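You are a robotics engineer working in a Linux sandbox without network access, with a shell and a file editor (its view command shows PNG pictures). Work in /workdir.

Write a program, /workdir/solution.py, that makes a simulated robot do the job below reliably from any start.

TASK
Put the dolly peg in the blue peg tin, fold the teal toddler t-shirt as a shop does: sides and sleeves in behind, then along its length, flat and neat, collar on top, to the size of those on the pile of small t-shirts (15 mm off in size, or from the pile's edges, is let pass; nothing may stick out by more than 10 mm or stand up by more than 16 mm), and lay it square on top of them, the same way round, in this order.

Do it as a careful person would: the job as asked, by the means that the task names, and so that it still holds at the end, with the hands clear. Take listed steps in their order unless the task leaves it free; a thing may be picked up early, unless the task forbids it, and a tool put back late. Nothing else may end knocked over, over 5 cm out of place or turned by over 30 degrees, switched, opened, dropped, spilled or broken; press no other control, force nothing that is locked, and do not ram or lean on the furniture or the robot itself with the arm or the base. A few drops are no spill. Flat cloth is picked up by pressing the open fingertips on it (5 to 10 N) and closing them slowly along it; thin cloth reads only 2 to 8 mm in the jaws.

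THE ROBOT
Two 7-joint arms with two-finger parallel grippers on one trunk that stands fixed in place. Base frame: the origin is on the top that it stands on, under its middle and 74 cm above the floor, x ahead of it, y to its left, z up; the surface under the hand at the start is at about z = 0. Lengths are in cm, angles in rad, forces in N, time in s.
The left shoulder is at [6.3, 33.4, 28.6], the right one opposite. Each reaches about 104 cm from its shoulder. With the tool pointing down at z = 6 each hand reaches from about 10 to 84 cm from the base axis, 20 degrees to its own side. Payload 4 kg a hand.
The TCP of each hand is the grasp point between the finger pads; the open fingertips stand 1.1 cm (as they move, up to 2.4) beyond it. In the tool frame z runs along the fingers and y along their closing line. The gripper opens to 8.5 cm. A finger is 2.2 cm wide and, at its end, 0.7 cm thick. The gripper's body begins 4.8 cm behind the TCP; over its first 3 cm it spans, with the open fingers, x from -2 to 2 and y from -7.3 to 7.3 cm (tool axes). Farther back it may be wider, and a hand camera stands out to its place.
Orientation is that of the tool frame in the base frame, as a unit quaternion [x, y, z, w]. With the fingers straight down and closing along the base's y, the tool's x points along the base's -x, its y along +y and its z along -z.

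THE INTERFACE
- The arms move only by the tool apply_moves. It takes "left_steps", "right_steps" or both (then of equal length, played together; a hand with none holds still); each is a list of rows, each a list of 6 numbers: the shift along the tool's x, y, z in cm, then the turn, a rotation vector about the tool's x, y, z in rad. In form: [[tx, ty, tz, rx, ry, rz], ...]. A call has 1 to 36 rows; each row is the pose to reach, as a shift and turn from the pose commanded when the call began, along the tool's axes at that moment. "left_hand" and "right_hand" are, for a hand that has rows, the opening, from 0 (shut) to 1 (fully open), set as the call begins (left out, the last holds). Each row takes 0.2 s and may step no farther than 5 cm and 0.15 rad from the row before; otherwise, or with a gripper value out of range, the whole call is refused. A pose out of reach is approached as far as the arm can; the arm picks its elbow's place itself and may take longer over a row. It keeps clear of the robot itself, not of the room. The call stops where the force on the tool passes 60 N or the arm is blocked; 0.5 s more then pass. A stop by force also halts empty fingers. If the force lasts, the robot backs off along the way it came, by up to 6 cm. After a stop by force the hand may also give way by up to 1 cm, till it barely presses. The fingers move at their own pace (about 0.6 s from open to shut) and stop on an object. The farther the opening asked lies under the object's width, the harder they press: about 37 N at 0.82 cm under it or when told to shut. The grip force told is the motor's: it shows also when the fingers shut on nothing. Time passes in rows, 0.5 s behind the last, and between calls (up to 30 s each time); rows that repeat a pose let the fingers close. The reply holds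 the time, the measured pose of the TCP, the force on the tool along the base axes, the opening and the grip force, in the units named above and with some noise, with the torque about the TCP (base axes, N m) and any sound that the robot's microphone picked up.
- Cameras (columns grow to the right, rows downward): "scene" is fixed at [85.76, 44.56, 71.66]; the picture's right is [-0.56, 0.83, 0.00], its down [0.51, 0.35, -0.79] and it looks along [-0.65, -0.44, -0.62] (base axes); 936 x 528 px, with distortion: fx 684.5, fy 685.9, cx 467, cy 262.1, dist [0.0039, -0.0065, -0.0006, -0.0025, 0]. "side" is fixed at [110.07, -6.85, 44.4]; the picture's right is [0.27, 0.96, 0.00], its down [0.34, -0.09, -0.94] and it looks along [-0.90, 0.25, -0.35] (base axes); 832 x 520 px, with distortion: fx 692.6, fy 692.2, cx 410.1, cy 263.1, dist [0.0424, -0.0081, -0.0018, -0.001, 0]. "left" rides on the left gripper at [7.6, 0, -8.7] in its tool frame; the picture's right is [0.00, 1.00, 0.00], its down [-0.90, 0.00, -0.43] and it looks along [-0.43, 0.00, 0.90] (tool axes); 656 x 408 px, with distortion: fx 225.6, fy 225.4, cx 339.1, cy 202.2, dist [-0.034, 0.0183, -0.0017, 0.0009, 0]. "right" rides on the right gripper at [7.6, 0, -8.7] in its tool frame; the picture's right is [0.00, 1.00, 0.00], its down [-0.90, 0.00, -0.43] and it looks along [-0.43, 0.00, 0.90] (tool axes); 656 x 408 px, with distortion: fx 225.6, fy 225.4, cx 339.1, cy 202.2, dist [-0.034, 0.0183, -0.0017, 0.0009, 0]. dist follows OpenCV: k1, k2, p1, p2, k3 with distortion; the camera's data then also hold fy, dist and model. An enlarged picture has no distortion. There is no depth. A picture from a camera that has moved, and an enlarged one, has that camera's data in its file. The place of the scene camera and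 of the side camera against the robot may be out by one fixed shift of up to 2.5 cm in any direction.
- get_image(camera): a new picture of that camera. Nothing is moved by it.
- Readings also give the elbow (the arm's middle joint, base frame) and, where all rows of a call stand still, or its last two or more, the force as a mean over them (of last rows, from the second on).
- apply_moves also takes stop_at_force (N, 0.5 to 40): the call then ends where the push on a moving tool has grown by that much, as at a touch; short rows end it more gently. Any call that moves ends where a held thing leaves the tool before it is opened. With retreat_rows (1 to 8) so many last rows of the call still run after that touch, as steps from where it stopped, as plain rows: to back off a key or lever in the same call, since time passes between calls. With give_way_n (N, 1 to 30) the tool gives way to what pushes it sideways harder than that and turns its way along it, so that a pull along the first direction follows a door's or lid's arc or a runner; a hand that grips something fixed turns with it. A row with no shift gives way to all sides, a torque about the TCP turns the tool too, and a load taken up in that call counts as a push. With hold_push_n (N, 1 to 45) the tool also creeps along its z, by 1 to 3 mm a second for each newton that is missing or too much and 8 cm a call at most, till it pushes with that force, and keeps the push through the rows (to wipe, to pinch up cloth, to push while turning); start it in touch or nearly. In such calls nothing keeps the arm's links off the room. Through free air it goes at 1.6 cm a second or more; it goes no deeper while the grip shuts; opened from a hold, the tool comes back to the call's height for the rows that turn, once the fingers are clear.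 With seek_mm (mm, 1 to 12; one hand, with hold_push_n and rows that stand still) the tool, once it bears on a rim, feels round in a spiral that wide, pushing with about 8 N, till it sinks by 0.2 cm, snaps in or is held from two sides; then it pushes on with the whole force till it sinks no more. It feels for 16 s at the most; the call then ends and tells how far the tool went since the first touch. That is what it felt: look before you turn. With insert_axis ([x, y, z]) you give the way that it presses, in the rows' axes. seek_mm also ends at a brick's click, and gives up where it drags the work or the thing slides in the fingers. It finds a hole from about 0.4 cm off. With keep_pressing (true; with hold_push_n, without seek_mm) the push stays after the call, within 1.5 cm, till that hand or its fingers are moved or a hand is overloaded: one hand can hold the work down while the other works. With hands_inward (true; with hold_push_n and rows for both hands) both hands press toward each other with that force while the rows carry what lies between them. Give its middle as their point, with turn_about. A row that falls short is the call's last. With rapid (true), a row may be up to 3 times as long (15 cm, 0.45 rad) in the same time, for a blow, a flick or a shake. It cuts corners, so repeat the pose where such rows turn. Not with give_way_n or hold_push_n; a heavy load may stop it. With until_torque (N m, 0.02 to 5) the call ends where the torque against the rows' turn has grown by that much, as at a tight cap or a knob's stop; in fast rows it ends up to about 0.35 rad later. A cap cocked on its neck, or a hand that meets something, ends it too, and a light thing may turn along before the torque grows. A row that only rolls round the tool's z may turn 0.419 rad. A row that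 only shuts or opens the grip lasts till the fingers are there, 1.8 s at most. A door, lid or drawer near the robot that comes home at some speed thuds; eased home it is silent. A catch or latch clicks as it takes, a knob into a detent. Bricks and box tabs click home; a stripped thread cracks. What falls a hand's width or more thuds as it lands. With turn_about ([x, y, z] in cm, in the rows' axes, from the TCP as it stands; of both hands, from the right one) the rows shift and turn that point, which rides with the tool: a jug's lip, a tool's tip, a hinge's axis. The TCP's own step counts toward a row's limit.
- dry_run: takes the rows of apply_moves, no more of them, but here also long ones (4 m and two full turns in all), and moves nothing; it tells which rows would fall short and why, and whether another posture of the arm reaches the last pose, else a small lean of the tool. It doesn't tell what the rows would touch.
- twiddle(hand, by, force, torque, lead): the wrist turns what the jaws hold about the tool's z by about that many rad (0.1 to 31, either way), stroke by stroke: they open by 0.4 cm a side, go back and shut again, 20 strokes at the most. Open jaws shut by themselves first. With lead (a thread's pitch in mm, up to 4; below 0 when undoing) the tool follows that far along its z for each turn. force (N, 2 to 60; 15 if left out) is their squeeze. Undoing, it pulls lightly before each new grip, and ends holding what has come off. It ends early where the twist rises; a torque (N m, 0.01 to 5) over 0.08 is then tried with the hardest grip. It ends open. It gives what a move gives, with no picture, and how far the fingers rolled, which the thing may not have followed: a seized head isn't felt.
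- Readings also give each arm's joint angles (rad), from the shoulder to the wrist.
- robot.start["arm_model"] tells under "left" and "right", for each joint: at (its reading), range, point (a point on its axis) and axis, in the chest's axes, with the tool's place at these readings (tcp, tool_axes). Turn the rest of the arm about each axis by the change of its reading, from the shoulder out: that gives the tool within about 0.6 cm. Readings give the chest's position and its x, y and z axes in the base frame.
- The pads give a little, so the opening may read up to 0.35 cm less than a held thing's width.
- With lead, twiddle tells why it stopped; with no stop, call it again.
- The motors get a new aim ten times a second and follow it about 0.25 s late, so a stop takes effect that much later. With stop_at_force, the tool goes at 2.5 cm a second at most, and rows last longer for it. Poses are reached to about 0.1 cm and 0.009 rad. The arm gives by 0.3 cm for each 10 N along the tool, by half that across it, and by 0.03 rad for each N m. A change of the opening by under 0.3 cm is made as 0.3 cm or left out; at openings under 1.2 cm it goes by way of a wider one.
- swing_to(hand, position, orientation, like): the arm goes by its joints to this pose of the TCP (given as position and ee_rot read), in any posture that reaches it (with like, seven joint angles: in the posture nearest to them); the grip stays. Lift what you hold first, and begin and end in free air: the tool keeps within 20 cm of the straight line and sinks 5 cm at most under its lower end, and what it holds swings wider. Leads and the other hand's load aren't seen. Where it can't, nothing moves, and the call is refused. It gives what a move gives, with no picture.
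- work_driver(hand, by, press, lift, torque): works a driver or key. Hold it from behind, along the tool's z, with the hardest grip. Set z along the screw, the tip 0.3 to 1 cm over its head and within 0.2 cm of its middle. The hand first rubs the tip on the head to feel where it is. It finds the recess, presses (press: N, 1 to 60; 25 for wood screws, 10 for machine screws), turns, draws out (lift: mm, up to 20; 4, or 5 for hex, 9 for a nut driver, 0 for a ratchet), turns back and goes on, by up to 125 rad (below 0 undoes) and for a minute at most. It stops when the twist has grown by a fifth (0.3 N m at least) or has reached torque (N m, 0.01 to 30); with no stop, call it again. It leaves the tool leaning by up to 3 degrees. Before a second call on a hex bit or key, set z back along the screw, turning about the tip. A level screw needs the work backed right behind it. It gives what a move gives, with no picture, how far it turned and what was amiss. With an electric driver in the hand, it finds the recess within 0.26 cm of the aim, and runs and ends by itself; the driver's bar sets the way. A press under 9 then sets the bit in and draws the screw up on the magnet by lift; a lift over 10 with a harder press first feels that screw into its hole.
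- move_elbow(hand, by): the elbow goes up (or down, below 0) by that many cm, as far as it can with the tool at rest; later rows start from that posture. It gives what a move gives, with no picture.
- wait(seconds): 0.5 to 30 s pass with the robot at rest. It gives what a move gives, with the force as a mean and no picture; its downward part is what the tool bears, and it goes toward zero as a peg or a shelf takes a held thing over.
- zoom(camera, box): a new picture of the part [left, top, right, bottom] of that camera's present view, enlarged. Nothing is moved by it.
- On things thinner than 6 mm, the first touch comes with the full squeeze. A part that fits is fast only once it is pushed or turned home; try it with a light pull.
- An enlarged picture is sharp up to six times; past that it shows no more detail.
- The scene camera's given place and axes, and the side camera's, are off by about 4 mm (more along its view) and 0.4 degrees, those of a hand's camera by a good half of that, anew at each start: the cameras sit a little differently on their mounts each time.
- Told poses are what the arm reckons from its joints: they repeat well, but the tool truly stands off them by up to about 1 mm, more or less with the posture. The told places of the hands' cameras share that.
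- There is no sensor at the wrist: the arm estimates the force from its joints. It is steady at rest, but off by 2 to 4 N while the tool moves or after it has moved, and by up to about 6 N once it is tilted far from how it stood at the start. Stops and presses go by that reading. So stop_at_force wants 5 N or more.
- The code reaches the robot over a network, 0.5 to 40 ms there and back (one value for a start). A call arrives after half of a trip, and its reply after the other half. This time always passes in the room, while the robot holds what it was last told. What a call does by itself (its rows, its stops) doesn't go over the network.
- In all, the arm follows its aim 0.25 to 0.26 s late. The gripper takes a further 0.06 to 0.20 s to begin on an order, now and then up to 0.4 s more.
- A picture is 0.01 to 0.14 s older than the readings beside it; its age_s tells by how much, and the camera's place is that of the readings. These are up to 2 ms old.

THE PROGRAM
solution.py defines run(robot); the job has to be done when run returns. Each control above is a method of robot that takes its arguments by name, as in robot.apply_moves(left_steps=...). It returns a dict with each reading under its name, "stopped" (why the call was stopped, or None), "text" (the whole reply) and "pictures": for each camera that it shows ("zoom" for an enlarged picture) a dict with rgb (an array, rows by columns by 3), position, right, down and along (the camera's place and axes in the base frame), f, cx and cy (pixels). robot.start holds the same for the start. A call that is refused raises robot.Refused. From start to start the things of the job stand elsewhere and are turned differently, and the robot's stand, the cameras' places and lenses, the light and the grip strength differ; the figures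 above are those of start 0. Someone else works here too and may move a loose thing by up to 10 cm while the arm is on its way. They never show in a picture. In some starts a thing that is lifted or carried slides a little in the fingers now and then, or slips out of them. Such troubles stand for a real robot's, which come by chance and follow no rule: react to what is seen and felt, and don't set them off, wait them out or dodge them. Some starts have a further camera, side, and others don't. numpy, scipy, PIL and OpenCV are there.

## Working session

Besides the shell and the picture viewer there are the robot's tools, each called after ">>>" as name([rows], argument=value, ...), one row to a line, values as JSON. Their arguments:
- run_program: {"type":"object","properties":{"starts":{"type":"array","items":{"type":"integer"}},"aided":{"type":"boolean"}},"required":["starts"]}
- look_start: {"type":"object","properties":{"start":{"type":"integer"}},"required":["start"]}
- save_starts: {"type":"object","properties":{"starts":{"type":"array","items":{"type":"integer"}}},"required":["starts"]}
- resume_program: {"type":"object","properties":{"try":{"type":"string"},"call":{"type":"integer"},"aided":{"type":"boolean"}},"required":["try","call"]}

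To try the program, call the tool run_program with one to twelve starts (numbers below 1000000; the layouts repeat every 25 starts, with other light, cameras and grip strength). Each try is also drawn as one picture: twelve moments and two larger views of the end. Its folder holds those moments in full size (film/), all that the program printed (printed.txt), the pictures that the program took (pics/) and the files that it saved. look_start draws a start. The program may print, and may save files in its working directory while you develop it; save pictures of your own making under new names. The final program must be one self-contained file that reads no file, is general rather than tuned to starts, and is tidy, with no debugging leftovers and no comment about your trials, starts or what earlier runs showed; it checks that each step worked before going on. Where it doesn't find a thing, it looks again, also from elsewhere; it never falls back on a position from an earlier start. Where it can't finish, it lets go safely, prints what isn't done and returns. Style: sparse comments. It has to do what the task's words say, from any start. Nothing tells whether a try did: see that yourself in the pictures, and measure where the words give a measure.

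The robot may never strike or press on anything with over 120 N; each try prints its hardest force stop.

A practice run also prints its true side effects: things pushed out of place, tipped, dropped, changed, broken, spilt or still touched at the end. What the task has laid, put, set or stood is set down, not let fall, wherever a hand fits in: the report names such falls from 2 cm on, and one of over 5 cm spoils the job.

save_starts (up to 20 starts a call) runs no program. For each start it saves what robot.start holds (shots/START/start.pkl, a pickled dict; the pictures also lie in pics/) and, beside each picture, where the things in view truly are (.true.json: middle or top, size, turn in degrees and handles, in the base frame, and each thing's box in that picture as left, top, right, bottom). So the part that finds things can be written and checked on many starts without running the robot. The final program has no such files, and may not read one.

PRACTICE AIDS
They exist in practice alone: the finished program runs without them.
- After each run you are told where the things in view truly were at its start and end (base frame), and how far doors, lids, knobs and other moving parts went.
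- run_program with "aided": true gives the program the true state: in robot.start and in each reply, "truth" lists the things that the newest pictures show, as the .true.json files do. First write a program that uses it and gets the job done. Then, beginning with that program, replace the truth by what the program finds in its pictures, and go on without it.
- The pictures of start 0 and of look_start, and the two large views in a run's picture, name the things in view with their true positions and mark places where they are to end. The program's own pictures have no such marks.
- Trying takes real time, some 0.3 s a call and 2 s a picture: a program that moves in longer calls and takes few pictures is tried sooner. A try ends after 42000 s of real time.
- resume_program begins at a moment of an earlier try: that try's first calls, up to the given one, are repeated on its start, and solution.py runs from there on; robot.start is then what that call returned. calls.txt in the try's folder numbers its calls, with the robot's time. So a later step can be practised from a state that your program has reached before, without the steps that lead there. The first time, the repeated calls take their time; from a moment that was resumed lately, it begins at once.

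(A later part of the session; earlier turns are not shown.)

```bash
cd /workdir; cat src/g_fold.py
```

```text
Move = namedtuple("Move", "poses hands cost stage frame")
CORNERS, OUTS = np.array([HEM, CUFF]), np.array([HEM_OUT, CUFF_OUT])
SIDE_RIMS, SIDE_IN = np.array([(14.45, -16.7), (21.45, 8.5)]), unit(left_of(CUFF - HEM))
SIDE_WAY = -along(heading(SIDE_IN) + 0.13)
KITE = np.array([(2, 1), (9, -22), (9, -36), (3, -46), (-3, -46), (-9, -36), (-9, -22), (-2, 1)])
BOTH, LENGTH = np.array([-1, 1]), np.ptp(PATTERN[:, 1])
# The stages at which the shirt is on the pile, and how far askew it may lie at each.
ON_PILE = {"stacked": 0.65, "pressed": 0.85}
TIP_INSET, EDGE_INSET, GRIP_X = 1.4, 0.6, 6.8
PACKET_INSET, PACKET_JAWS = 1.8, 5.0
# How far the cloth comes to lie beyond the fingers.
FIRST_LEAD, SIDE_LEAD, HEM_LEAD, PACKET_LEAD = 2.5, 2.0, 2.0, 4.9
# How much the packet grows on its way, and how far patting moves it toward its foot.
GROWTH, PAT_CREEP = np.array([0.9, 1.2]), 0.3
# The side creases draw together toward the hem, so that the lower half stays hidden under the chest.
TAPER = 0.022
STRICT, TOLERANCE, THICKNESS, PILE_TOP = 1.2, 1.5, 3.1, Room.LOW - 0.2


def hold_tips(tips):
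    return Hold(np.array([tip.point - TIP_INSET * tip.out for tip in tips]), np.array([heading(tip.out) for tip in tips]))


def hold_rim(points, inward, inset=EDGE_INSET):
    """The hold with the jaws across the cloth's rim."""
    return Hold(points + inset * inward, heading(left_of(inward)))


def hold_corners(cloth, tips):
    """The hold at the ends of the rim that runs between two corners."""
    a, b = (tip.point for tip in tips)
    inward = unit(left_of(b - a))
    inward *= np.sign(dot(inward, cloth.middle - a))
    return hold_rim(np.array([cloth.rim(p + 1.8 * unit(q - p), inward) for p, q in ((a, b), (b, a))]), inward)


def hold_side(frames, side):
    return hold_rim(frames.place(SIDE_RIMS * (side, 1)), frames.way([SIDE_IN * (side, 1)]))


def side_crease(side, offset):
    return Crease(math.pi * (side < 0) - side * TAPER, offset)


def both_ways(frames, half, y):
    """The ends of a level hold in the frames, in either order."""
    return np.array([frames.place([(-k * half, y), (k * half, y)]) for k in BOTH])


class ShirtWork:
    """Spreads, folds and stacks the shirt, with a look at it before each move."""

    def __init__(self, worker, tin, shots):
        self.worker, self.room, self.planner, self.tin = worker, worker.room, worker.planner, tin
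        self.catalogue = Catalogue()
        seen = [mask for mask in (find_shirt(worker.view(shot, TABLE, 1.0)) for shot in shots) if mask is not None]
        self.place = TABLE.middle(max(seen, key=np.sum)) if seen else STATIONS[2]
        self.pile = worker.locate("pile", find_pile)[0]
        self.size = self.pile.size + (0.7, 1.1)
        self.width, self.length = self.size - GROWTH
        self.stage, self.angle, self.folded_at, self.slides = "heap", 0.0, [], 0
        self.slacks = iter(np.interp(np.arange(120), (0, 40, 85, 110), (STRICT, STRICT + 0.05, TOLERANCE, 3)))

    def run(self):
        """Gives the folded size and its distance from the pile's edges. A few setbacks don't end the work."""
        for _ in range(3):
            with contextlib.suppress(Trouble, self.worker.bot.robot.Refused):
                return self.work()
            self.worker.withdraw()
        return self.work()

    def work(self):
        """Starts afresh from whatever turns out badly, and grows less strict as the rounds go by."""
        checked = False
        for slack in self.slacks:
            cloth = self.see()
            block = cloth.block(self.angle)
            log('        slack', fm(slack, 2), 'flaws', fm([self.flaw(block, z) for z in (self.size, self.size + (-0.2, 0.7), (self.width - 0.2, LENGTH + 0.5))]), 'offset', fm(self.offset(cloth, block)), 'askew', fm(self.askew(block)))  # DEV
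            flaw = max(self.flaw(block, self.size), STRICT * cloth.ledge(block)) if self.faces_right(cloth, block) else np.inf
            miss = max(flaw, self.offset(cloth, block))
            if self.stage in ON_PILE and flaw < slack + 0.8 and self.slides and ON_PILE[self.stage] < self.askew(block) < 6:
                self.square(block)
            elif self.stage == "stacked" and miss < slack + 0.8:
                self.stage = "pressed" if self.press_flat(cloth) < THICKNESS + slack - STRICT else "heap"
            elif self.stage == "pressed" and miss < slack + 0.1 * checked:
                if self.tin.aside:
                    self.tin.put_back()
                    checked = True
                elif miss > TOLERANCE:
                    break
                else:
                    return block.size, self.offset(cloth, block)
            elif self.stage == "packet" and self.flaw(block, self.size + (-0.3, 0.2)) < slack + 0.35:
                self.stack(cloth, block)
            elif self.stage in ("strip", "packet") and self.flaw(block, (self.width + 0.1, LENGTH + 0.5)) < slack + 0.45:
                self.fold_length(cloth, block)
            elif not self.tin.set_aside():
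                self.open_or_fold(cloth)
        raise Trouble("the t-shirt would not lie neatly enough")

    def see(self):
        places = [self.place] + list(STATIONS)
        for tries in range(7):
            if not places:
                break
            over = places.pop(0)
            shot = self.worker.look(over)
            self.room.follow(self.worker.view(shot, TABLE, 3.2))
            z = Room.LOW + 1.0 if self.stage in ON_PILE else {"heap": 1.0, "packet": 1.2}.get(self.stage, 0.5)
            mask = find_shirt(self.worker.view(shot, TABLE, z))
            if mask is None:
                continue
            centre, radius = cv2.minEnclosingCircle(TABLE.outline(mask).astype(np.float32))
            self.place = np.array(centre)
            if norm(self.place - over) + radius > 29 and tries < 4:
                places.insert(0, self.place)
                continue
            view = self.worker.closeup(shot, self.place, radius + 3, z, self.stage not in ("strip", "packet", *ON_PILE))
            if (mask := find_shirt(view)) is not None:
                return Cloth(view, mask)
        raise Trouble("the t-shirt is not found")

    def flaw(self, block, size):
        """How far the block is from being a clean rectangle of that size."""
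        return max(np.abs(block.size - size).max(), block.widest - size[0], 1.4 * block.ragged)

    def faces_right(self, cloth, block):
        """Whether the print is on top and toward the foot, as it is when the collar is where it belongs."""
        return cloth.print_area > 20 and block.frame.local(cloth.grid.middle(cloth.print))[1] < 0

    def askew(self, block):
        """How far the block's corners have to go for it to lie square on the pile."""
        corners = rectangle(self.size)
        return np.abs(self.pile.frame.local(block.frame.place(corners)) - corners).max()

    def offset(self, cloth, block):
        """How far the block is from the pile's edges, going by where the pile was and by what shows of it."""
        corners = self.pile.frame.local(block.frame.place(rectangle(block.size)))
        shows = cloth.field[cloth.red & (TABLE.sample(self.room.inside, cloth.places, 0) > 1)]
        return max(np.abs(corners - rectangle(self.size)).max(), -shows.min(initial=0) - 1.5)

    def strain(self, keys):
        return self.planner.strain(self.room.stood_on(keys))

    def outlook(self, keys):
        """The cost of a later move."""
        return self.strain(keys) + self.room.footing(keys[1][..., :2])

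    def moves(self, stage, keys, frames, middle, costs=0.0):
        """The safe moves through the keys; frames and middle tell where each would leave the shirt."""
        places, angles = frames.place([middle]).reshape(-1, 2), np.ravel(frames.angle)
        return [Move(r.poses, r.hands, r.cost, stage, Frame(places[r.index % len(angles)], angles[r.index % len(angles)]))
                for r in self.planner.routes(self.room.stood_on(leaving(keys)), costs)]

    def lays(self, stage, hold, outlines, keys, later, middle):
        """The moves that lay the shirt where there is room for it; keys and later costs are functions of its frames."""
        if self.strain(pinching(hold)) > 30:
            log('        out of reach', stage, fm(hold.points), fm(self.strain(pinching(hold))))  # DEV
            return []
        frames, costs = self.planner.placements(outlines, lambda f: np.atleast_2d(self.strain(keys(f))).min(0) + later(f))
        self.parts = frames, costs, np.atleast_2d(self.strain(keys(frames))).min(0), later(frames)  # DEV
        return self.moves(stage, keys(frames), frames, middle, costs)

    def make(self, moves, opening=JAWS):
        """Makes the cheapest move that the arms can follow; False if there is none."""
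        move, done = self.worker.handle(sorted(moves, key=lambda move: move.cost), opening)
        if done:
            self.stage, (self.place, self.angle) = move.stage, move.frame
            self.folded_at += [move.frame] * (move.stage == "side")
        return move is not None

    def open_or_fold(self, cloth):
        lie = cloth.lie(self.catalogue)
        if lie.misfit < 1.2 and cloth.area > 620:
            if self.stage in ("side", "strip") and self.is_half_folded(cloth, lie) and self.make(self.fold_side(cloth, lie)):
                return
            if self.spread(cloth, lie):
                return
        tips = cloth.tips()
        if self.stage == "kite" and tips:
            ends = [max(tips, key=lambda tip: tip.merit + 0.4 * end * dot(tip.point, along(self.angle))) for end in BOTH]
            span = norm(ends[0].point - ends[1].point)
            if span > 39.5 and self.make(self.hang(hold_tips(ends), span - 2 * TIP_INSET + 0.5, "hung")):
                return
            tips = ends[:1] + tips
        else:
            trail = -along(self.angle) * (0.08 if self.stage in ("hung", "cuffs") else 0)
            tips.sort(key=lambda tip: self.planner.chance.normal(0, 0.25) - tip.merit - dot(tip.point, trail))
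        if not any(self.make(self.take_tip(hold_tips([tip]))) for tip in tips):
            raise Trouble("no corner of the t-shirt is in reach")

    def take_tip(self, hold):
        """Hangs the shirt from one corner and lays it out, so that its tail is the corner farthest from that."""
        def later(frames):
            both_ends = Hold(frames.place([(0, 0), (0, -42)]), frames.angle)
            return self.outlook(pinching(both_ends)) + self.room.brink(frames.place([(0, -48 - DRAG)]))

        outlines = [(KITE, 1), (rectangle((6, DRAG)) - (0, 46 + DRAG / 2), 0.3)]
        return self.lays("kite", hold, outlines, lambda f: laying(hold, f.centre, along(f.angle), 46), later, (0, -21))

    def hang(self, hold, span, stage):
        """Hangs the shirt from two far corners and lays it out, which leaves one crease between them."""
        def later(frames):
            if stage == "cuffs":
                return self.outlook(pinching(hold_rim(frames.place([(-12.7, -28), (12.7, -28)]), along(frames.angle))))
            cuffs = [Hold(frames.place([(k * half, 0), (-k * 12, -25)]), frames.angle + [math.pi / 2, -k * 0.6]) for k in BOTH]
            return np.mean([self.outlook(pinching(both)) for both in cuffs], 0)

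        half = span / 2
        outline = np.array([(half + 1, 1), (half, -6), (15, -12), (14, -28), (-14, -28), (-15, -12), (-half, -6), (-half - 1, 1)])
        return self.lays(stage, hold, [(outline, 1), (rectangle((26, DRAG)) - (0, 28 + DRAG / 2), 0.2)],
                         lambda f: laying(hold, both_ways(f, half, 0), along(f.angle), 29), later, (0, -10))

    def side_tips(self, cloth, lie, side):
        places = lie.place(CORNERS * (side, 1))
        outs = unit(places - lie.place((CORNERS - 2 * OUTS) * (side, 1)))
        return [cloth.tip(out, place, 4) for out, place in zip(outs, places)]

    def span(self, lie, hold):
        """How far apart the hands may go without straining any layer that they hold."""
        a, b = (lie.under(point) for point in hold.points)
        return norm(a[:, None] - b).min()

    def spread(self, cloth, lie):
        """Hangs the shirt from two free corners that have its crease fall open."""
        tips = {side: self.side_tips(cloth, lie, side) for side in BOTH}
        miss = {side: norm([tip.point for tip in tips[side]] - lie.place(CORNERS * (side, 1))) for side in BOTH}
        cover = {side: np.array([lie.covered(p) for p in CORNERS * (side, 1)]) for side in BOTH}
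        creased, fall = lie.crease is not NO_CREASE, along(lie.crease.angle)
        log('        corners miss', fm(list(miss.values())), 'cover', fm(list(cover.values())), 'creased', creased)  # DEV
        free = [side for side in BOTH if cover[side][0] < -1 and miss[side][0] < 5.5]
        holds = {side: hold_corners(cloth, tips[side]) for side in free
                 if cover[side][1] < 1 and (not creased or dot(fall, SIDE_IN * (side, 1)) > 0.6)}
        leads = {side: -side if cloth.print_area > 12 else side for side in BOTH}
        clean = [side for side in holds if miss[side].max() < 2 and self.span(lie, holds[side]) > 23.5]
        if self.make([move for side in clean for move in self.first_fold(holds[side], leads[side])]):
            return True
        for side in sorted(holds, key=lambda side: miss[side].max()):
            if self.make(self.take_side(holds[side], self.span(lie, holds[side]), leads[side])):
                return True
        if len(free) == 2 and (not creased or fall[1] > -0.3):
            hem = hold_corners(cloth, [tips[side][0] for side in BOTH])
            if self.make(self.take_hem(hem, self.span(lie, hem))):
                return True
        cuffs = hold_tips([tips[side][1] for side in BOTH])
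        return (max(cover[side][1] for side in BOTH) < 2 and self.stage != "cuffs"
                and self.make(self.hang(cuffs, self.span(lie, cuffs), "cuffs")))

    def open_lays(self, hold, way, keys):
        def later(frames):
            sides = np.sort([self.outlook(pinching(hold_side(frames, side))) for side in BOTH], 0)
            crossing = np.maximum(0, -np.sin(frames.angle[:, 0]) * math.sin(self.best_heading) - 0.1)
            return sides[0] + 0.2 * np.minimum(sides[1], 25) + 60 * crossing

        outlines = [(np.clip(PATTERN, (-HEM[0], -99), (HEM[0], 99)), 0.7), (PATTERN, 0.3), (PATTERN - DRAG * np.array(way), 0)]
        return self.lays("open", hold, outlines, keys, later, (0, 0))

    def take_hem(self, hold, span):
        """Hangs the shirt from its hem and lays it out."""
        return self.open_lays(hold, (0, -1), lambda f: laying(hold, both_ways(f, span / 2, HEM[1] + 1.5), -along(f.angle), 39, LAY_PITCH))

    def take_side(self, hold, span, lead):
        """Hangs the shirt from a hem corner and a cuff, and lays it face down with that side on the lead."""
        held = (SIDE_RIMS[0] + EDGE_INSET * SIDE_IN + np.outer((0, span), unit(CUFF - HEM))) * (lead, 1)
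        return self.open_lays(hold, (lead, 0), lambda f: laying(hold, f.place(held), f.way([SIDE_WAY * (lead, 1)]), 41, LAY_PITCH))

    def first_fold(self, hold, lead):
        """Lays the shirt face down by one side, and folds that side in without letting go."""
        def keys(frames):
            laid = laying(hold, frames.place(held), frames.way([SIDE_WAY * (lead, 1)]), 41)
            return folding(laid, frames.place(side_crease(lead, self.width / 2 + FIRST_LEAD / 2).mirrored(held)), 1.4)

        held, (outlines, later) = (SIDE_RIMS + EDGE_INSET * SIDE_IN) * (lead, 1), self.folding_needs(lead)
        return self.lays("side", hold, outlines, keys, later, (-4 * lead, 0))

    def folding_needs(self, lead):
        """The outlines that need room for folding, and the cost of the later moves; it is higher where folding has gone wrong."""
        def later(frames):
            hem, waist = (frames.place([(-GRIP_X, y), (GRIP_X, y)]) for y in (HEM[1], 0))
            near = [(norm(frames.centre - old.centre) / 10) ** 2 + (wrap(frames.angle - old.angle) / 0.4) ** 2 for old in self.folded_at]
            return (self.outlook(self.side_fold(hold_side(frames, -lead), frames, side_crease(-lead, half)))
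                    + self.outlook(self.length_fold(hem, frames, PATTERN[:, 1].max(), 0, 0.3))
                    + self.outlook(self.onto_pile(waist, frames, True)) + sum(3 * np.exp(-gap[:, 0]) for gap in near))

        half = self.width / 2
        return [(np.clip(PATTERN, (-half, -99), (half, 99)), 6), (np.minimum(PATTERN, (-half, 99)) * (lead, 1), 0.7),
                (np.maximum(PATTERN, (half, -99)) * (lead, 1), 0.3), (PATTERN - (DRAG * lead, 0), 0.03)], later

    def best_heading(self):
        """How the shirt is best headed for folding."""
        frames, costs = min((self.planner.placements(*self.folding_needs(lead)) for lead in BOTH), key=lambda found: found[1][0])
        log('        berth', fm(frames.centre[0, 0]), fm(np.degrees(frames.angle[0, 0]) % 360), fm(costs[0]))  # DEV
        return frames.angle[0, 0]

    def is_half_folded(self, cloth, lie):
        return (lie.misfit < 0.5 and cloth.print_area < 8 and abs(math.sin(lie.crease.angle)) < 0.08
                and abs(lie.crease.offset - self.width / 2) < 1.5)

    def side_fold(self, hold, frame, crease):
        ends = crease._replace(offset=crease.offset + SIDE_LEAD / 2).mirrored(frame.local(hold.points))
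        return folding(pinching(hold), frame.place(ends), 1.4)

    def fold_side(self, cloth, lie):
        side = -int(np.sign(math.cos(lie.crease.angle)))
        hold = hold_corners(cloth, self.side_tips(cloth, lie, side))
        crease = Crease(lie.crease.angle + math.pi - 2 * side * TAPER, self.width - lie.crease.offset)
        return self.moves("strip", self.side_fold(hold, lie.frame, crease), lie.frame, (0, 0))

    def length_fold(self, rims, frame, top, pull, pitch):
        hold, back = hold_rim(rims, along(frame.angle)), -pull * along(frame.angle)
        ends = Crease(math.pi / 2, top - self.length - HEM_LEAD / 2).mirrored(frame.local(hold.points))
        return folding(pinching(hold) + [pose(hold.points + back, 1.0, hold.yaws)], frame.place(ends) + back, 2.0, pitch)

    def foot(self, cloth, block):
        """Two points on the rim at the block's foot."""
        places = block.frame.place([(side * GRIP_X, -block.size[1] / 2) for side in BOTH])
        return np.array([cloth.rim(place, along(block.frame.angle)) for place in places])

    def fold_length(self, cloth, block):
        """Folds the hem up to the shoulders, after pulling the strip back if the hands need the room."""
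        rims, moves = self.foot(cloth, block), []
        for pull, pitch in itertools.product((0, 3, 6, 9), (FOLD_PITCH, 0.3, 0)):
            keys = self.length_fold(rims, block.frame, block.size[1] / 2, pull, pitch)
            moves += self.moves("packet", keys, block.frame, (0, self.length / 2 - pull), 0.06 * pull + 2 * (FOLD_PITCH - pitch) ** 2)
        if not self.make(moves):
            self.stage = "heap"

    def carrying(self, hold, frames, turn_over, floor):
        ends = frames.place([(side * GRIP_X, PACKET_LEAD - self.size[1] / 2) for side in (-BOTH if turn_over else BOTH)])
        return stacking(hold, ends, -along(frames.angle), 19, floor)

    def onto_pile(self, rims, frame, turn_over):
        return self.carrying(hold_rim(rims, along(frame.angle), PACKET_INSET), self.pile.frame, turn_over, Room.LOW)

    def stack(self, cloth, block):
        """Takes the packet by its fold, so that both halves are held, and lays it collar up on the pile."""
        self.stage, self.slides = "heap", 6
        with contextlib.suppress(Trouble):
            self.pile = self.worker.locate("pile", find_pile)[0]
            rims, turn_over = self.foot(cloth, block), cloth.print_area < 20
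            moves = self.moves("stacked", self.onto_pile(rims, block.frame, turn_over), self.pile.frame, (0, 0))
            self.stage = "packet"
            if not (self.make(moves, PACKET_JAWS) or turn_over and self.make(self.turn_packet(rims, block.frame), PACKET_JAWS)):
                self.stage = "heap"

    def turn_packet(self, rims, frame):
        """Lays the packet collar up at a place from which the hands can get it onto the pile."""
        hold, outline, foot = hold_rim(rims, along(frame.angle), PACKET_INSET), rectangle(self.size), np.c_[BOTH * GRIP_X, [-self.size[1] / 2] * 2]
        return self.lays("packet", hold, [(outline, 6), (outline + (0, DRAG), 1)], lambda f: self.carrying(hold, f, True, 0.2),
                         lambda f: self.outlook(self.onto_pile(f.place(foot), f, False)), (0, 0))

    def square(self, block):
        """Slides the packet to its place. The fingers go farther than it has to, as its layers give."""
        now, spots = block.frame, np.array([[(-6, y), (6, y)] for y in (0, 2.5)])
        shift, turn = self.pile.frame.place((0, PAT_CREEP)) - now.centre, wrap(self.pile.frame.angle - now.angle)
        goal = Frame(now.centre + 1.5 * shift, now.angle + 1.3 * turn)
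        self.worker.slide(now.place(spots), goal.place(spots), (now.angle, goal.angle), PILE_TOP)
        self.stage, self.slides = "stacked", self.slides - 1

    def press_flat(self, cloth):
        """Pats the packet wherever it stands up, and gives its thickness."""
        frame, bounds = self.pile.frame, self.pile.size / 2 - (1.5, 3.5)
        for rounds_left in range(3, -1, -1):
            grid, heights = self.worker.heights(frame.centre, 14, Room.LOW + np.arange(-1.5, 7, 0.1))
            places = frame.local(grid.all_places())
            over = np.where(cloth.depth(grid.all_places()) > 0.5, np.nan_to_num(heights) - PILE_TOP, 0)
            over = ndimage.grey_opening(over, footprint=grid.disc(0.4))
            log('        thickness', fm(over.max()), 'median', fm(np.median(over[over > 0])))  # DEV
            keep(f'relief{rounds_left}', (grid.corner, heights, over))  # DEV
            if over.max() < THICKNESS - 0.5 or not rounds_left:
                break
            spots = []
            while over.max() > THICKNESS - 1 and len(spots) < 8:
                spot = places[np.unravel_index(over.argmax(), over.shape)]
                over[(np.abs(places - spot) < (2.0, 3.5)).all(-1)] = 0
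                spots.append(np.clip(spot, -bounds, bounds))
            self.worker.pat(frame.place(sorted(spots, key=heading)), frame.angle, PILE_TOP)
        return over.max()
```

```bash
cd /workdir; cat src/e_work.py; cat src/c_shirt.py
```

```text
Shot = namedtuple("Shot", "camera picture")
STATIONS = np.array([(38.0, 26.0), (38.0, -26.0), (46.0, 0.0)])
JAWS, PAT_JAWS, LEAN_RISE = 3.0, 4.0, 0.55


def by_side(poses, hands=(0, 1)):
    return {SIDES[i]: poses[:, i] for i in hands}


class Worker:
    """Looks about, and takes the hands where they are wanted."""

    def __init__(self, robot):
        self.bot = Bot(robot)
        self.room = Room([np.zeros(2)] + [arm.base for arm in self.bot.arm.values()])
        self.planner = Planner(self.bot.arm, self.room)
        self.colours, self.eyes = {}, SIDES

    def view(self, shot, grid, z):
        return View(shot.picture, grid, z, self.colours[shot.camera])

    def closeup(self, shot, centre, radius, z, draped=False):
        picture, grid = self.bot.zoom(shot.camera, shot.picture, centre, radius), Grid(centre, radius + 1, 8)
        return self.view(Shot(shot.camera, picture), grid, z + draped * self.room.ground(grid.all_places()))

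    def survey(self):
        """Finds which hand cameras see well, and maps the top with them."""
        self.swing([self.bot.arm[s].eye_pose(over) for s, over in zip(SIDES, STATIONS)])
        shots, washed = [Shot(s, self.bot.picture(s)) for s in SIDES], {}
        for s, picture in shots:
            self.colours[s], washed[s] = table_colour(picture)
        self.eyes = [s for s in SIDES if washed[s] <= max(0.3, min(washed.values()))]
        shots = [shot if shot.camera in self.eyes else self.look(over) for shot, over in zip(shots, STATIONS)]
        shots.append(self.look(STATIONS[2]))
        self.room.learn([self.view(shot, TABLE, 1.5) for shot in shots[::-1]])
        return shots[::-1]

    def look(self, over, distance=58):
        """A picture from above a place, or from as near to that as a camera gets."""
        eyes = sorted(self.eyes, key=lambda s: abs(norm(over - self.bot.arm[s].base) - 44))
        for aside, s in itertools.product((0, 6, 12, 20), eyes):
            goal = self.planner.parked.copy()
            goal[SIDES.index(s)] = self.bot.arm[s].eye_pose(over + aside * unit(STATIONS[2] - over), distance)
            if self.planner.faults(goal).max() < 2 and self.fly(goal, {s: OPEN}):
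                return Shot(s, self.bot.picture(s))
        raise Trouble("no camera can be brought over the work")

    def locate(self, name, finder):
        """The tin or the pile, measured from straight above, and the view of it."""
        places = [thing.frame.centre for thing in [getattr(self.room, name)] if thing] + list(STATIONS)
        for _ in range(6):
            if not places:
                break
            over = places.pop(0)
            shot = self.look(over, 48)
            rough = finder(self.view(shot, TABLE, 3.2), self.room.on_top)
            if rough and norm(rough.frame.centre - over) > 7:
                places.insert(0, rough.frame.centre)
            elif rough:
                view = self.closeup(shot, rough.frame.centre, 17, 3.2)
                if thing := finder(view, self.room.on_top):
                    self.room.follow(view, 0)
                    return thing, view
        raise Trouble(f"the {name} is not found")

    def swing(self, goal):
        waiting = dict(zip(SIDES, goal))
        for s in SIDES * 2:
            if s in waiting and self.bot.swing(s, waiting[s]):
                del waiting[s]
        return not waiting

    def hop(self, goal, grip):
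        self.bot.resync()
        flights = map(by_side, self.planner.flights(np.array([self.bot.cmd[s] for s in SIDES]), goal))
        paths = next(filter(self.bot.can, flights), None)
        return paths is not None and self.bot.go(paths, grip=grip)

    def fly(self, goal, grip=None):
        """Takes both hands through the air, by way of their parking places if need be."""
        return self.hop(goal, grip) or self.swing(self.planner.parked) and self.hop(goal, grip)

    def approach(self, routes, opening):
        """Brings the hands over the start of the first route that the arms can follow."""
        barred, tries = [], Counter()
        for route in routes:
            if tries[route.hands] > 4 or any(np.abs(route.poses[0] - start).max() < 0.15 for start in barred):
                continue
            tries[route.hands] += 1
            for s, park in zip(SIDES, self.planner.parked):
                if self.bot.contorted(s) and self.bot.cmd[s][2] > 15:
                    self.bot.swing(s, park)
            paths = by_side(route.poses[1:], route.hands)
            if not self.fly(route.poses[0], dict.fromkeys(paths, opening)):
                barred.append(route.poses[0])
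            elif self.bot.can(paths):
                return route
        return None

    def pinch(self, poses, opening):
        """Presses the fingertips on the cloth and closes them. A hand that misses tries again, wider and firmer."""
        empty = list(poses)
        for wider, deeper in ((0, 0), (1.2, 0.15)):
            if not self.bot.go({s: [raised(poses[s], 2)] for s in empty}, grip=dict.fromkeys(empty, opening + wider)):
                return False
            self.bot.go({s: [raised(poses[s], LEAN_RISE * norm(poses[s][4:]) - deeper)] for s in empty}, step=0.8)
            self.bot.grip(dict.fromkeys(empty, 0))
            log('        widths', [self.bot.width(s) for s in poses], [self.bot.last[s + '_ft_force'][2] for s in poses])  # DEV
            empty = [s for s in poses if not self.holding([s])]
            if not empty:
                break
        return not empty

    def holding(self, sides):
        return all(0.1 < self.bot.width(s) < 2 for s in sides)

    def carry(self, paths):
        """Follows the paths with the cloth. After a slip, what is still held is laid down all the same."""
        if self.bot.go(paths):
            return self.holding(paths)
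        key = np.sum([norm(p[:, :3] - self.bot.cmd[s][:3]) for s, p in paths.items()], 0).argmin()
        if not self.bot.go({s: p[key:] for s, p in paths.items()}):
            self.lower(paths)
        return False

    def lower(self, sides):
        drop = min(self.bot.cmd[s][2] for s in sides) - 6
        if drop > 0:
            self.bot.go({s: [raised(self.bot.cmd[s], -drop)] for s in sides}, stop_at_force=15)

    def let_go(self, sides, opening=3.0, away=None):
        self.bot.grip(dict.fromkeys(sides, opening))
        self.bot.go({s: [away[s] if away else raised(self.bot.cmd[s], 9)] for s in sides}, step=3)

    def handle(self, routes, opening):
        """Takes the cloth along one of the routes. Gives that route, or None, and whether the cloth came along."""
        route = self.approach(routes, opening)
        if not route:
            return None, False
        paths = by_side(route.poses, route.hands)
        done = self.pinch({s: p[1] for s, p in paths.items()}, opening) and self.carry({s: p[2:-1] for s, p in paths.items()})
        self.let_go(paths, away=done and {s: p[-1] for s, p in paths.items()})
        return route, done

    def touching(self, keys):
        """Brings the hands over the keys, and gives their paths, raised where a leaning finger reaches lower."""
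        route = self.approach(self.planner.routes(keys), PAT_JAWS)
        paths = by_side(route.poses, route.hands) if route else {}
        return {s: p + pose((0, 0), norm(p[:, 4:]), 0) for s, p in paths.items()}

    def pat(self, places, angle, floor):
        """Presses the cloth down at each place with two fingertips that are spread along angle."""
        paths = self.touching([pose([p], floor + z, angle + math.pi / 2) for p in places for z in (5.5, 0.9, 5.5)])
        if paths and not self.bot.go({s: np.repeat(p, np.tile([1, 2, 1], len(places)), 0) for s, p in paths.items()}, step=3):
            self.let_go(paths)
        return bool(paths)  # DEV

    def slide(self, starts, ends, angles, floor):
        """Presses both hands lightly on the cloth, and moves it from a pair of starts to their ends."""
        first, last = np.add(angles, math.pi / 2)
        paths = self.touching([pose(starts, floor + z, first) for z in (5.5, 0.9)] + [pose(ends, floor + z, last) for z in (0.9, 5.5)])
        log('   slide', {s: fm(p[1], 2) for s, p in paths.items()})  # DEV
        for key, step in ((1, 2), (2, 1), (3, 2)) if paths else ():
            self.bot.go({s: [p[key]] for s, p in paths.items()}, step=step)
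            log('        F', [self.bot.last[s + '_ft_force'] for s in paths], tru(self.bot).get('folded red t-shirt', {}).get('centre')) if key < 3 else 0  # DEV

    def heights(self, centre, radius, levels):
        """A map of heights over the table, from three pictures taken a little apart."""
        side, picture = self.look(centre, 46)
        pictures, home = [self.bot.zoom(side, picture, centre, radius + 3)], self.bot.cmd[side]
        for turn in (-1.0, 1.0):
            back = along(self.bot.arm[side].inward(centre) + turn) * 8
            if not any(self.bot.can({side: [q]}) and self.bot.go({side: [q]}) for q in (home + pose(k * back, 0, 0) for k in (1, -1))):
                raise Trouble("the height of the t-shirt cannot be measured")
            pictures.append(self.bot.zoom(side, self.bot.picture(side), centre, radius + 3))
        grid = Grid(centre, radius, 10)
        table = relief(pictures, grid, np.arange(-2, 2, 0.1))
        return grid, relief(pictures, grid, levels) - (np.nanmedian(table) if np.isfinite(table).any() else 0)

    def withdraw(self):
        """Sets down whatever is held, and draws the hands back."""
        for s in SIDES:
            if self.bot.width(s) < 2:
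                self.lower([s])
            if self.bot.cmd[s][2] < 10:
                self.let_go([s])
        self.swing(self.planner.parked)


HEM, CUFF = np.array([14.5, -18.5]), np.array([22.4, 10.0])
HEM_OUT, CUFF_OUT = unit([1.0, -1.0]), unit([1.0, 0.2])
HALF = np.array([HEM, (14.3, 3.8), (18.0, 3.0), CUFF, (12.3, 15.8), (5.9, 18.6), (4.8, 19.8), (2.5, 18.7), (0, 18.4)])
PATTERN = np.vstack([HALF, HALF[-2::-1] * [-1, 1]])
SHEET = Grid((0, 0), 60, 4)
PATTERN_DEPTH = SHEET.depth(SHEET.filled(PATTERN)) - 0.1
Tip = namedtuple("Tip", "point out merit")
Block = namedtuple("Block", "frame size widest ragged")


def dense(polygon, step):
    return np.vstack([np.linspace(a, b, int(norm(b - a) / step) + 1, endpoint=False)
                      for a, b in zip(polygon, np.roll(polygon, -1, 0))])


class Crease(namedtuple("Crease", "angle offset")):
    """A line across the pattern; what lies beyond it is turned over."""

    def beyond(self, p):
        return dot(p, along(self.angle)) - self.offset

    def mirrored(self, p):
        return p - 2 * self.beyond(p)[..., None] * along(self.angle)

    def folded(self, p):
        return np.where(self.beyond(p)[..., None] > 0, self.mirrored(p), p)

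    def depth(self, p):
        layers = SHEET.sample(PATTERN_DEPTH, [p, self.mirrored(p)], -30)
        return np.minimum(-self.beyond(p), layers.max(0))


NO_CREASE = Crease(0.0, 50.0)


class Lie(namedtuple("Lie", "frame crease misfit")):
    """How the shirt lies, if it is flat but for one crease."""

    def place(self, p):
        return self.frame.place(self.crease.folded(p))

    def under(self, place):
        """The points of the pattern that lie at a place, one for each layer."""
        p = self.frame.local(place)
        layers = np.array([p, self.crease.mirrored(p)])
        depths = SHEET.sample(PATTERN_DEPTH, layers, -30)
        return layers[depths >= min(-1.5, depths.max())]

    def covered(self, p):
        """How deep the pattern's point p lies inside the other layer."""
        return SHEET.sample(PATTERN_DEPTH, [self.crease.mirrored(p)], -30)[0]


class Catalogue:
    """The pattern's outlines under all single creases, to be matched at any turn."""

    RADII, TURNS = np.arange(4, 28, 1.5), np.arange(72) * math.pi / 36

    def __init__(self):
        self.polar = self.RADII[:, None, None] * along(self.TURNS)
        cells = Grid((0, 0), 30, 1).all_places()
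        self.creases = [Crease(a, d) for a in self.TURNS[::2] for d in np.arange(0, 24, 2.0)]
        self.middles = [cells[c.depth(cells) > 0].mean(0) for c in self.creases]
        self.shapes = np.array([self.signature(c.depth(m + self.polar)) for c, m in zip(self.creases, self.middles)])

    def signature(self, depth):
        return np.clip(depth, -2, 2) * np.sqrt(self.RADII)[:, None]

    def guesses(self, cloth, count):
        seen = self.signature(cloth.depth(Frame(cloth.middle, 0.0).place(self.polar)))
        overlap = np.fft.irfft((np.fft.rfft(seen) * np.fft.rfft(self.shapes).conj()).sum(1))
        cost = (self.shapes ** 2).sum((1, 2)) - 2 * overlap.max(1)
        for i in np.argsort(cost)[:count]:
            angle = self.TURNS[overlap[i].argmax()]
            yield np.r_[cloth.middle - Frame(0, angle).way(self.middles[i]), angle, self.creases[i]]


class Cloth:
    """The shirt as seen from above."""

    def __init__(self, view, mask):
        self.view = view  # DEV
        self.grid, self.mask, self.places = view.grid, mask, view.grid.all_places()
        self.area, self.middle = self.grid.area(mask), self.grid.middle(mask)
        self.edge, self.field = self.grid.outline(mask), self.grid.depth(mask)
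        self.light = np.log(view.rgb[..., 1] + 2)
        self.shade = ndimage.gaussian_gradient_magnitude(self.light, 0.15 * self.grid.scale) * self.grid.scale
        self.plain = (self.field > 0.4) & ~self.grid.grown((self.field > 0.4) & (view.light > 0.6) & (view.u < 0.34), 0.4)
        self.red = self.grid.opened(view.red(), 0.4)
        self.print = self.grid.opened(view.printed() & (self.field > 0.5), 0.25)
        self.print_area = self.grid.area(self.print)

    def depth(self, p):
        return self.grid.sample(self.field, p, -20)

    def extreme(self, way, near, within):
        """The point of the outline that lies farthest along way, near a place."""
        gaps = norm(self.edge - near)
        edge = self.edge[gaps <= max(within, gaps.min())]
        reach = edge @ way
        return edge[reach > reach.max() - 0.15].mean(0)

    def rim(self, near, inward):
        """Where the cloth begins, going inward past a place."""
        line = near + np.linspace(-3, 4, 71)[:, None] * inward
        inside = self.depth(line) > 0
        return line[inside.argmax()] if inside.any() else near

    def tip(self, way, near, within):
        """A corner of the outline. A sharp one with no other edges near it is likely a single layer."""
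        point = self.extreme(way, near, within)
        gaps = norm(self.places - point)
        out = unit(point - self.places[self.mask & (gaps < 3.5)].mean(0))
        inner = self.shade[(self.field > 0.55) & (gaps < 4)]
        rough = np.percentile(inner, 90) if len(inner) else 1.0
        return Tip(point, out, -10 * max(self.mask[gaps < 3].mean(), 0.24) - 3 * rough)

    def tips(self):
        disc = self.grid.disc(3.0).astype(np.float32)
        share = self.grid.sample(cv2.filter2D(self.mask.astype(np.float32), -1, disc / disc.sum()), self.edge, 1)
        found = []
        for p in self.edge[np.argsort(share)[:np.count_nonzero(share < 0.42)]]:
            if all(norm(p - tip.point) > 4 for tip in found):
                found.append(self.tip(unit(p - self.places[self.mask & (norm(self.places - p) < 3.5)].mean(0)), p, 1.5))
        return found

    def lie(self, catalogue):
        edge, rim = self.edge[::6], dense(PATTERN, 1.5)

        def misses(x):
            frame, crease = Frame(x[:2], x[2]), Crease(*x[3:])
            return np.r_[crease.depth(frame.local(edge)), np.minimum(self.depth(frame.place(crease.folded(rim))), 0)]

        fits = [optimize.least_squares(misses, x, loss="cauchy", f_scale=0.5, x_scale=[1, 1, 0.05, 0.05, 1], max_nfev=30)
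                for x in catalogue.guesses(self, 14)]
        best = min(fits, key=lambda fit: fit.cost)
        x = best.x
        crease = Crease(*x[3:]) if Crease(*x[3:]).beyond(PATTERN).max() > 2.5 else NO_CREASE
        return Lie(Frame(x[:2], x[2]), crease, np.minimum(np.abs(best.fun), 3).sum() / len(edge))

    def block(self, angle):
        """The folded shirt as a rectangle headed about that way, and how far anything sticks out of it."""
        for _ in range(3):
            frame = Frame(self.middle, angle)
            x, y = frame.local(self.edge).T
            band = (y > y.min() + 2) & (y < y.max() - 4.5)
            sides = [band & (k * x > 0) for k in (-1, 1)]
            if min(side.sum() for side in sides) < 20:
                return Block(frame, np.zeros(2), 99.0, 99.0)
            angle -= np.mean([np.polyfit(y[side], x[side], 1)[0] for side in sides])
        low = np.array([np.median(x[sides[0]]), np.median(y[(y < 0) & (np.abs(x) < 0.7 * x.max())])])
        high = np.array([np.median(x[sides[1]]), y.max()])
        ragged = max(low[0] - x.min(), x.max() - high[0], low[1] - y.min())
        return Block(Frame(frame.place((low + high) / 2), frame.angle), high - low, np.ptp(x), ragged)

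    def ledge(self, block):
        """How far a lower layer sticks out at the block's sides, going by the shadow line along the top one."""
        across, length = np.meshgrid(np.arange(-12, 12, 0.1), np.arange(4, max(7, block.size[1] - 3), 0.1) - block.size[1] / 2)
        places = block.frame.place(np.dstack([across, length]))
        slope = ndimage.gaussian_filter1d(self.grid.sample(self.light, places, 0), 1.2, order=1) * 10
        slope *= (self.grid.sample(self.plain, places, 0) > 0.5) & (np.abs(across) > 6)
        lines = [np.mean([ndimage.shift(slope, (j, j * slant), order=1) for j in range(-15, 16, 3)], 0)
                 for slant in np.linspace(-0.15, 0.15, 5)]
        return self.depth(places[np.abs(lines).max(0) > 0.6]).max(initial=0) - 0.25
```

```bash
cd /workdir; cat dev/ledge.py; cat dev/judge.py; cat dev/story.py; cat dev/mockall.sh; cat dev/final.py; ls runs; cat src/h_run.py
```

```text
import pickle,glob,re,sys
exec(''.join(open(f).read() for f in sorted(glob.glob('/workdir/src/[a-y]_*.py'))))
for d in sorted(sum([glob.glob(f'/workdir/runs/{r}_start*') for r in sys.argv[1].split(',')],[])):
    out=[]
    for f in sorted(glob.glob(d+'/top*_stacked.jpg')+glob.glob(d+'/top*_pressed.jpg'),key=lambda f:int(re.search(r'top(\d+)',f).group(1))):
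        n=int(re.search(r'top(\d+)',f).group(1))
        v=pickle.load(open(f'{d}/view{n}.pkl','rb')); g=Grid((0,0),1,v['scale']); g.corner,g.shape=v['corner'],v['shape']
        m=np.unpackbits(v['mask'])[:np.prod(g.shape)].reshape(g.shape)>0
        w=View.__new__(View); w.grid=g; w.rgb=v['rgb'][...,::-1].astype(np.float32); w.seen=w.rgb.sum(-1)>0; t=v['colour']
        soft=cv2.GaussianBlur(w.rgb,(0,0),1.0); a,b=tints(soft); w.u,w.v,w.light=a-t[0],b-t[1],soft[...,1]/t[2]
        c=Cloth(w,m); bl=c.block(v['angle']); out.append(f"{v['stage'][0]}{c.ledge(bl):.1f}/{bl.widest:.1f}")
    if out: print(d[-3:],' '.join(out))
import sys,glob,json,re,os
exec(open('/workdir/final_a.py').read())
RED={650:(27.5,-19.0,-65),652:(21.6,-17.6,-91),655:(16.7,-12.8,-59),656:(46.3,-13.5,-15),658:(49.2,-8.3,4),662:(29.1,-31.1,-59),663:(50.1,20.2,13),665:(46.5,-17.4,-1),669:(22.4,-19.3,-80),671:(24.6,-25.4,-103),673:(49.5,-14.0,2),674:(28.3,-29.4,-61)}
if os.path.exists('/workdir/dev/red.json'): RED.update({int(k):v for k,v in json.load(open('/workdir/dev/red.json')).items()})
def pic(f):
    j=json.load(open(f[:-4]+'.json')); j={k:(np.array(v) if isinstance(v,list) else v) for k,v in j.items()}
    j['rgb']=cv2.imread(f)[...,::-1].copy(); return j
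class G2(Grid):
    def __init__(s,frame,half,scale): Grid.__init__(s,(0,0),half,scale); s.frame=frame
    def all_places(s):
        p=Grid.all_places(s); return s.frame.place(np.stack([-p[...,1],p[...,0]],-1))
run=sys.argv[1]; tops=[]; maps=[]
for d in sorted(glob.glob(f'/workdir/runs/{run}_start*')):
    n=int(d.split('start')[1]); x,y,a=RED[n]; F=Frame(np.array([x,y]),math.radians(a+90))
    zs=sorted(glob.glob(d+'/pics/*_zoom.png'),key=lambda f:int(os.path.basename(f).split('_')[0]))
    P=[pic(f) for f in zs[-16:]]
    g=G2(F,14,12); flat=Grid((0,0),14,12)
    v=View(P[-1],g,5.3,(0,0,1)); rgb=v.rgb; rim=np.ones(g.shape,bool); rim[12:-12,12:-12]=False
    u_,v_=tints(rgb); wood=rim&v.seen&(v_<-0.1)
    col=(np.median(u_[wood]),np.median(v_[wood]),np.median(rgb[wood,1])); v=View(P[-1],g,5.3,col); v.grid=flat
    m=find_shirt(v); c=Cloth(v,m); b=c.block(0.0); e=Frame(np.zeros(2),0.).local(c.edge); half=np.array([18,19.9])/2
    over=[-e[:,0].min()-half[0],e[:,0].max()-half[0],-e[:,1].min()-half[1],e[:,1].max()-half[1]]
    cor=Frame(np.zeros(2),0.).local(b.frame.place(rectangle(b.size)))-rectangle(2*half)
    im=np.clip(rgb,0,255).astype(np.uint8)[...,::-1].copy()
    cv2.polylines(im,[np.round(flat.cells(Frame(np.zeros(2),0.).place(rectangle(2*half)))[:,::-1]).astype(np.int32)],True,(0,255,255),1)
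    cv2.putText(im,str(n),(3,16),0,.6,(255,255,255),2); tops.append(im)
    h=None
    for i in range(len(P)-3,-1,-1):
        q=np.array([p['position'] for p in P[i:i+3]]); dd=norm(q[1:]-q[0])
        if np.all(np.abs(dd-8)<1):
            gg=G2(F,14,10); t=relief(P[i:i+3],gg,np.arange(-2,2,0.1)); h=relief(P[i:i+3],gg,4.3+np.arange(-1.5,7,0.1))-(np.nanmedian(t) if np.isfinite(t).any() else 0); break
    s=''
    if h is not None:
        mm=cv2.resize((c.field>0.5).astype(np.uint8),h.shape[::-1])>0; o=ndimage.grey_opening(np.where(mm,np.nan_to_num(h),0),footprint=Grid((0,0),14,10).disc(0.4))
        s=f'top {o.max():.1f} median {np.median(o[o>0]):.1f} stands up {o.max()-np.median(o[o>0]):.1f}'
        hm=cv2.applyColorMap(np.clip((np.nan_to_num(h)-4.1)/4*255,0,255).astype(np.uint8),cv2.COLORMAP_JET); hm[~mm]=0; maps.append(cv2.resize(hm,im.shape[:2]))
    else: maps.append(im*0)
    print(n,'size',b.size.round(1),'turn %.1f'%math.degrees(b.frame.angle),'corners off max %.1f'%np.abs(cor).max(),'ragged %.1f'%b.ragged,'overhang L/R/foot/collar',np.round(over,1),s)
for name,ims in (('s',tops),('h',maps)):
    while len(ims)%4: ims.append(ims[0]*0)
    cv2.imwrite(f'/workdir/v/{name}.jpg',np.vstack([np.hstack(ims[i:i+4]) for i in range(0,len(ims),4)]),[1,92])
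# story.py RUN starts : top views of the shirt from the strip on (unaided runs)
import sys,glob,json,re,os
src=open('/workdir/dev/judge.py').read(); exec(src[:src.index('run=sys.argv')])
run=sys.argv[1]; rows=[]; K=int(sys.argv[3]) if len(sys.argv)>3 else 7
for n in map(int,sys.argv[2].split(',')):
    d=f'/workdir/runs/{run}_start{n}'; x,y,a=RED[n]; F=Frame(np.array([x,y]),math.radians(a+90))
    zs=sorted(glob.glob(d+'/pics/*_zoom.png'),key=lambda f:int(os.path.basename(f).split('_')[0]))[-34:]; ims=[]; txt=[]
    for f in zs:
        p=pic(f); z=p['position'][2]
        if z<52 or norm(p['position'][:2]-F.centre)>14: continue
        g=G2(F,13,10); flat=Grid((0,0),13,10); v=View(p,g,5.3,(0,0,1)); rgb=v.rgb; rim=np.ones(g.shape,bool); rim[12:-12,12:-12]=False
        u_,v_=tints(rgb); wood=rim&v.seen&(v_<-0.1)
        if wood.sum()<100: continue
        v=View(p,g,5.3,(np.median(u_[wood]),np.median(v_[wood]),np.median(rgb[wood,1]))); v.grid=flat; m=find_shirt(v)
        if m is None or not 280<flat.area(m)<400 or v.red().sum()>4000: ims=[]; txt=[]; continue
        c=Cloth(v,m); b=c.block(0.0); e=b.frame.local(c.edge)
        im=np.clip(rgb*130/np.median(rgb[m,1]),0,255).astype(np.uint8)[...,::-1].copy()
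        cv2.polylines(im,[np.round(flat.cells(Frame(np.zeros(2),0.).place(rectangle((18,19.9))))[:,::-1]).astype(np.int32)],True,(0,255,255),1)
        cv2.putText(im,f'{n} {os.path.basename(f)[:3]}',(3,12),0,.45,(255,255,255),1); ims.append(im)
        o=Frame(np.zeros(2),0.).local(b.frame.centre)
        txt.append(f'({o[0]:.1f},{o[1]:.1f},{math.degrees(b.frame.angle):.0f}d w{b.size[0]:.1f}/{np.ptp(e[:,0]):.1f} l{b.size[1]:.1f})')
    print(n,' '.join(txt)); ims=ims if len(ims)<=K else ims[:K-1]+ims[-1:]
    rows.append(np.hstack(ims+[ims[0]*0]*(K-len(ims))))
cv2.imwrite('/workdir/v/s.jpg',np.vstack(rows),[1,90])
cd /workdir; export OMP_NUM_THREADS=1 OPENBLAS_NUM_THREADS=1
python3 dev/mock.py x ${1:-0,1,2,3,4,5,6,7,8,9,10,11} $3 $4 > /tmp/ma.txt 2>&1 &
python3 dev/mock.py x ${2:-12,13,14,15,16,17,19,20,21,22,23,24} $3 $4 > /tmp/mb.txt 2>&1; wait
import glob,re,ast
s=''.join(open(f).read() for f in sorted(glob.glob('/workdir/src/[a-y]_*.py')))
def rep(a,b):
    global s
    assert s.count(a)==1,a
    s=s.replace(a,b)
rep('''        start = robot.start if "arm_model" in robot.start else dev_model()  # DEV
        self.arm = {s: Arm(xy(start["arm_model"][s]["point"][0]) + xy(start["chest position"])) for s in SIDES}
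''','''        model, chest = robot.start["arm_model"], robot.start["chest position"]
        self.arm = {s: Arm(xy(model[s]["point"][0]) + xy(chest)) for s in SIDES}
''')
rep('''        self.verdict = self.robot.dry_run(**{name: steps[:36] for name, steps in rows.items()})["text"]  # DEV
        return "fall short" not in self.verdict
''','''        return "fall short" not in self.robot.dry_run(**{name: steps[:36] for name, steps in rows.items()})["text"]
''')
s=''.join(l for l in s.splitlines(True) if not l.rstrip().endswith('# DEV'))
ast.parse(s)
assert not re.search(r'\b(log|fm|tru|show|keep|tee|dev_model)\(',s.replace('np.log(','')) and 'truth' not in s and 'DEV' not in s
open('/workdir/solution.py','w').write(s)
print(len(s.splitlines()),'lines; longest',max(map(len,s.splitlines())))
003_start18
004_start12
004_start18
004_start24
005_start12
005_start18
005_start2
005_start22
005_start24
005_start37
005_start43
005_start49
006_start43
007_start43
008_start43
009_start100
009_start101
009_start102
009_start103
009_start104
009_start105
009_start106
009_start107
009_start108
009_start109
009_start110
009_start111
010_start112
010_start113
010_start114
010_start115
010_start116
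010_start117
010_start119
010_start120
010_start121
010_start122
010_start123
010_start124
011_start102
011_start127
011_start152
011_start177
011_start2
011_start202
011_start227
011_start252
011_start27
011_start277
011_start52
011_start77
012_start27
013_start1
013_start3
014_start300
014_start302
014_start303
014_start308
014_start309
014_start312
014_start313
014_start314
014_start316
014_start322
014_start323
014_start324
015_start327
015_start334
015_start337
015_start347
015_start349
015_start352
015_start359
015_start362
015_start374
015_start377
015_start384
015_start387
016_start337
017_start337
018_start337
019_start337
020_start337
021_start337
022_start337
023_start337
024_start337
025_start337
026_start337
027_start402
027_start409
027_start412
027_start418
027_start422
027_start424
027_start427
027_start434
027_start437
027_start443
027_start447
027_start449
028_start337
029_start450
029_start451
029_start452
029_start453
029_start454
029_start455
029_start456
029_start457
029_start460
029_start461
029_start467
029_start470
030_start450
030_start451
030_start452
030_start453
030_start454
030_start455
030_start456
030_start457
030_start460
030_start461
030_start467
030_start470
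031_start454
032_start454
033_start454
034_start454
035_start475
035_start476
035_start478
035_start479
035_start480
035_start482
035_start485
035_start486
035_start491
035_start492
035_start495
035_start497
036_start502
036_start509
036_start512
036_start518
036_start521
036_start522
036_start524
036_start527
036_start534
036_start537
036_start543
036_start546
037_start550
037_start551
037_start553
037_start555
037_start557
037_start560
037_start561
037_start564
037_start566
037_start567
037_start569
037_start570
038_start575
038_start576
038_start578
038_start579
038_start580
038_start582
038_start585
038_start586
038_start589
038_start591
038_start592
038_start594
039_start592
040_start592
041_start592
042_start600
042_start601
042_start603
042_start604
042_start605
042_start607
042_start609
042_start610
042_start611
042_start616
042_start617
042_start619
043_start610
044_start627
044_start631
044_start633
044_start637
044_start638
044_start639
044_start640
044_start643
044_start645
044_start646
044_start647
044_start648
045_start650
045_start652
045_start655
045_start656
045_start658
045_start662
045_start663
045_start665
045_start669
045_start671
045_start673
045_start674
cams337.pkl
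cams592.pkl


def run(robot):
    worker, tin = Worker(robot), None
    undone = ["the peg is not in the tin", "the t-shirt is not neatly folded on the pile"]
    try:
        shots = worker.survey()
        peg = PegWork(worker)
        peg.run(shots)
        del undone[0]
        tin = TinWork(peg)
        (width, length), offset = ShirtWork(worker, tin, shots).run()
        print(f"The peg is in the tin. The t-shirt lies on the pile, {width:.1f} by {length:.1f} cm, within {offset:.1f} cm of its edges.")
    except (Trouble, robot.Refused) as trouble:
        worker.withdraw()
        if tin:
            with contextlib.suppress(Trouble, robot.Refused):
                tin.put_back()
            undone += ["the tin is not back in its place"] * tin.aside
        print(f"Not finished ({trouble}): {'; '.join(undone)}.")
```

```bash
cd /workdir; python3 dev/ledge.py 042,044; for d in runs/044_start6{43,39} runs/042_start6{11,16,19}; do echo $d; grep -E "slack|slide|  F " $d/printed.txt | tail -22 | cut -c1-200; done
```

```text
600 s-0.2/17.9 s-0.2/17.9 s-0.2/17.8 p-0.2/18.0 p-0.2/18.0
601 s1.5/19.5 s1.7/19.4 s1.7/19.5 p1.7/19.3 p1.6/19.3
603 s0.9/20.1 s0.9/20.3 s0.9/20.6 s0.9/20.6 s0.9/20.6 p0.8/20.6 s1.8/19.5 s1.7/19.6 p1.5/19.6 p1.4/19.6
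604 s-0.2/17.9 s-0.2/17.5 s-0.2/17.5 p-0.2/17.6 p-0.2/17.6
605 s-0.2/18.3 s-0.2/18.1 s-0.2/18.1 s-0.2/18.0 s-0.2/17.9 p-0.2/17.9
607 s1.1/18.7 s1.1/18.6 p1.1/18.8 p1.1/18.7
609 s-0.2/18.8 s-0.2/18.8 s-0.2/18.7 s-0.2/18.8 s-0.2/18.7 p-0.2/18.8
610 s0.9/18.7 s1.2/19.0 s1.2/19.0 p0.7/19.1 s0.9/19.1 s1.0/19.1 p0.8/19.2 p0.8/19.2
611 s-0.2/19.9 s1.2/20.1 s1.3/20.2 s1.5/20.2 s1.6/20.3 p1.5/20.3 p1.5/20.3
616 s1.1/18.4 s1.4/18.6 s1.4/18.7 p1.4/18.7 p1.3/18.7
617 s1.0/19.3 s1.0/19.1 s1.0/19.2 s1.1/19.2 s1.2/19.2 p1.1/19.3 p1.2/19.3
619 s1.6/19.1 s1.9/19.2 s2.0/19.3 s2.1/19.2 s2.1/19.3 p2.2/19.3 s1.1/19.0 s1.5/19.2 p1.5/19.2
627 s1.8/20.0 p2.0/20.1
639 s1.2/19.1 s1.7/19.5 s1.9/19.6 p1.7/19.7 p1.8/19.7
643 s0.6/18.8 s1.7/19.7 s2.1/20.0 s2.2/20.3 p2.1/20.1
645 s-0.2/18.3 s-0.2/18.2 s-0.2/18.2 s-0.2/18.2 s-0.2/18.3 s-0.2/18.4 s-0.2/18.4 p-0.2/18.3 p-0.2/18.2
646 s0.9/20.5 s0.8/20.6 p0.9/20.7
647 s0.6/18.6 s0.5/18.8 p-0.2/18.8
runs/044_start643
runs/044_start639
runs/042_start611
runs/042_start616
runs/042_start619
```

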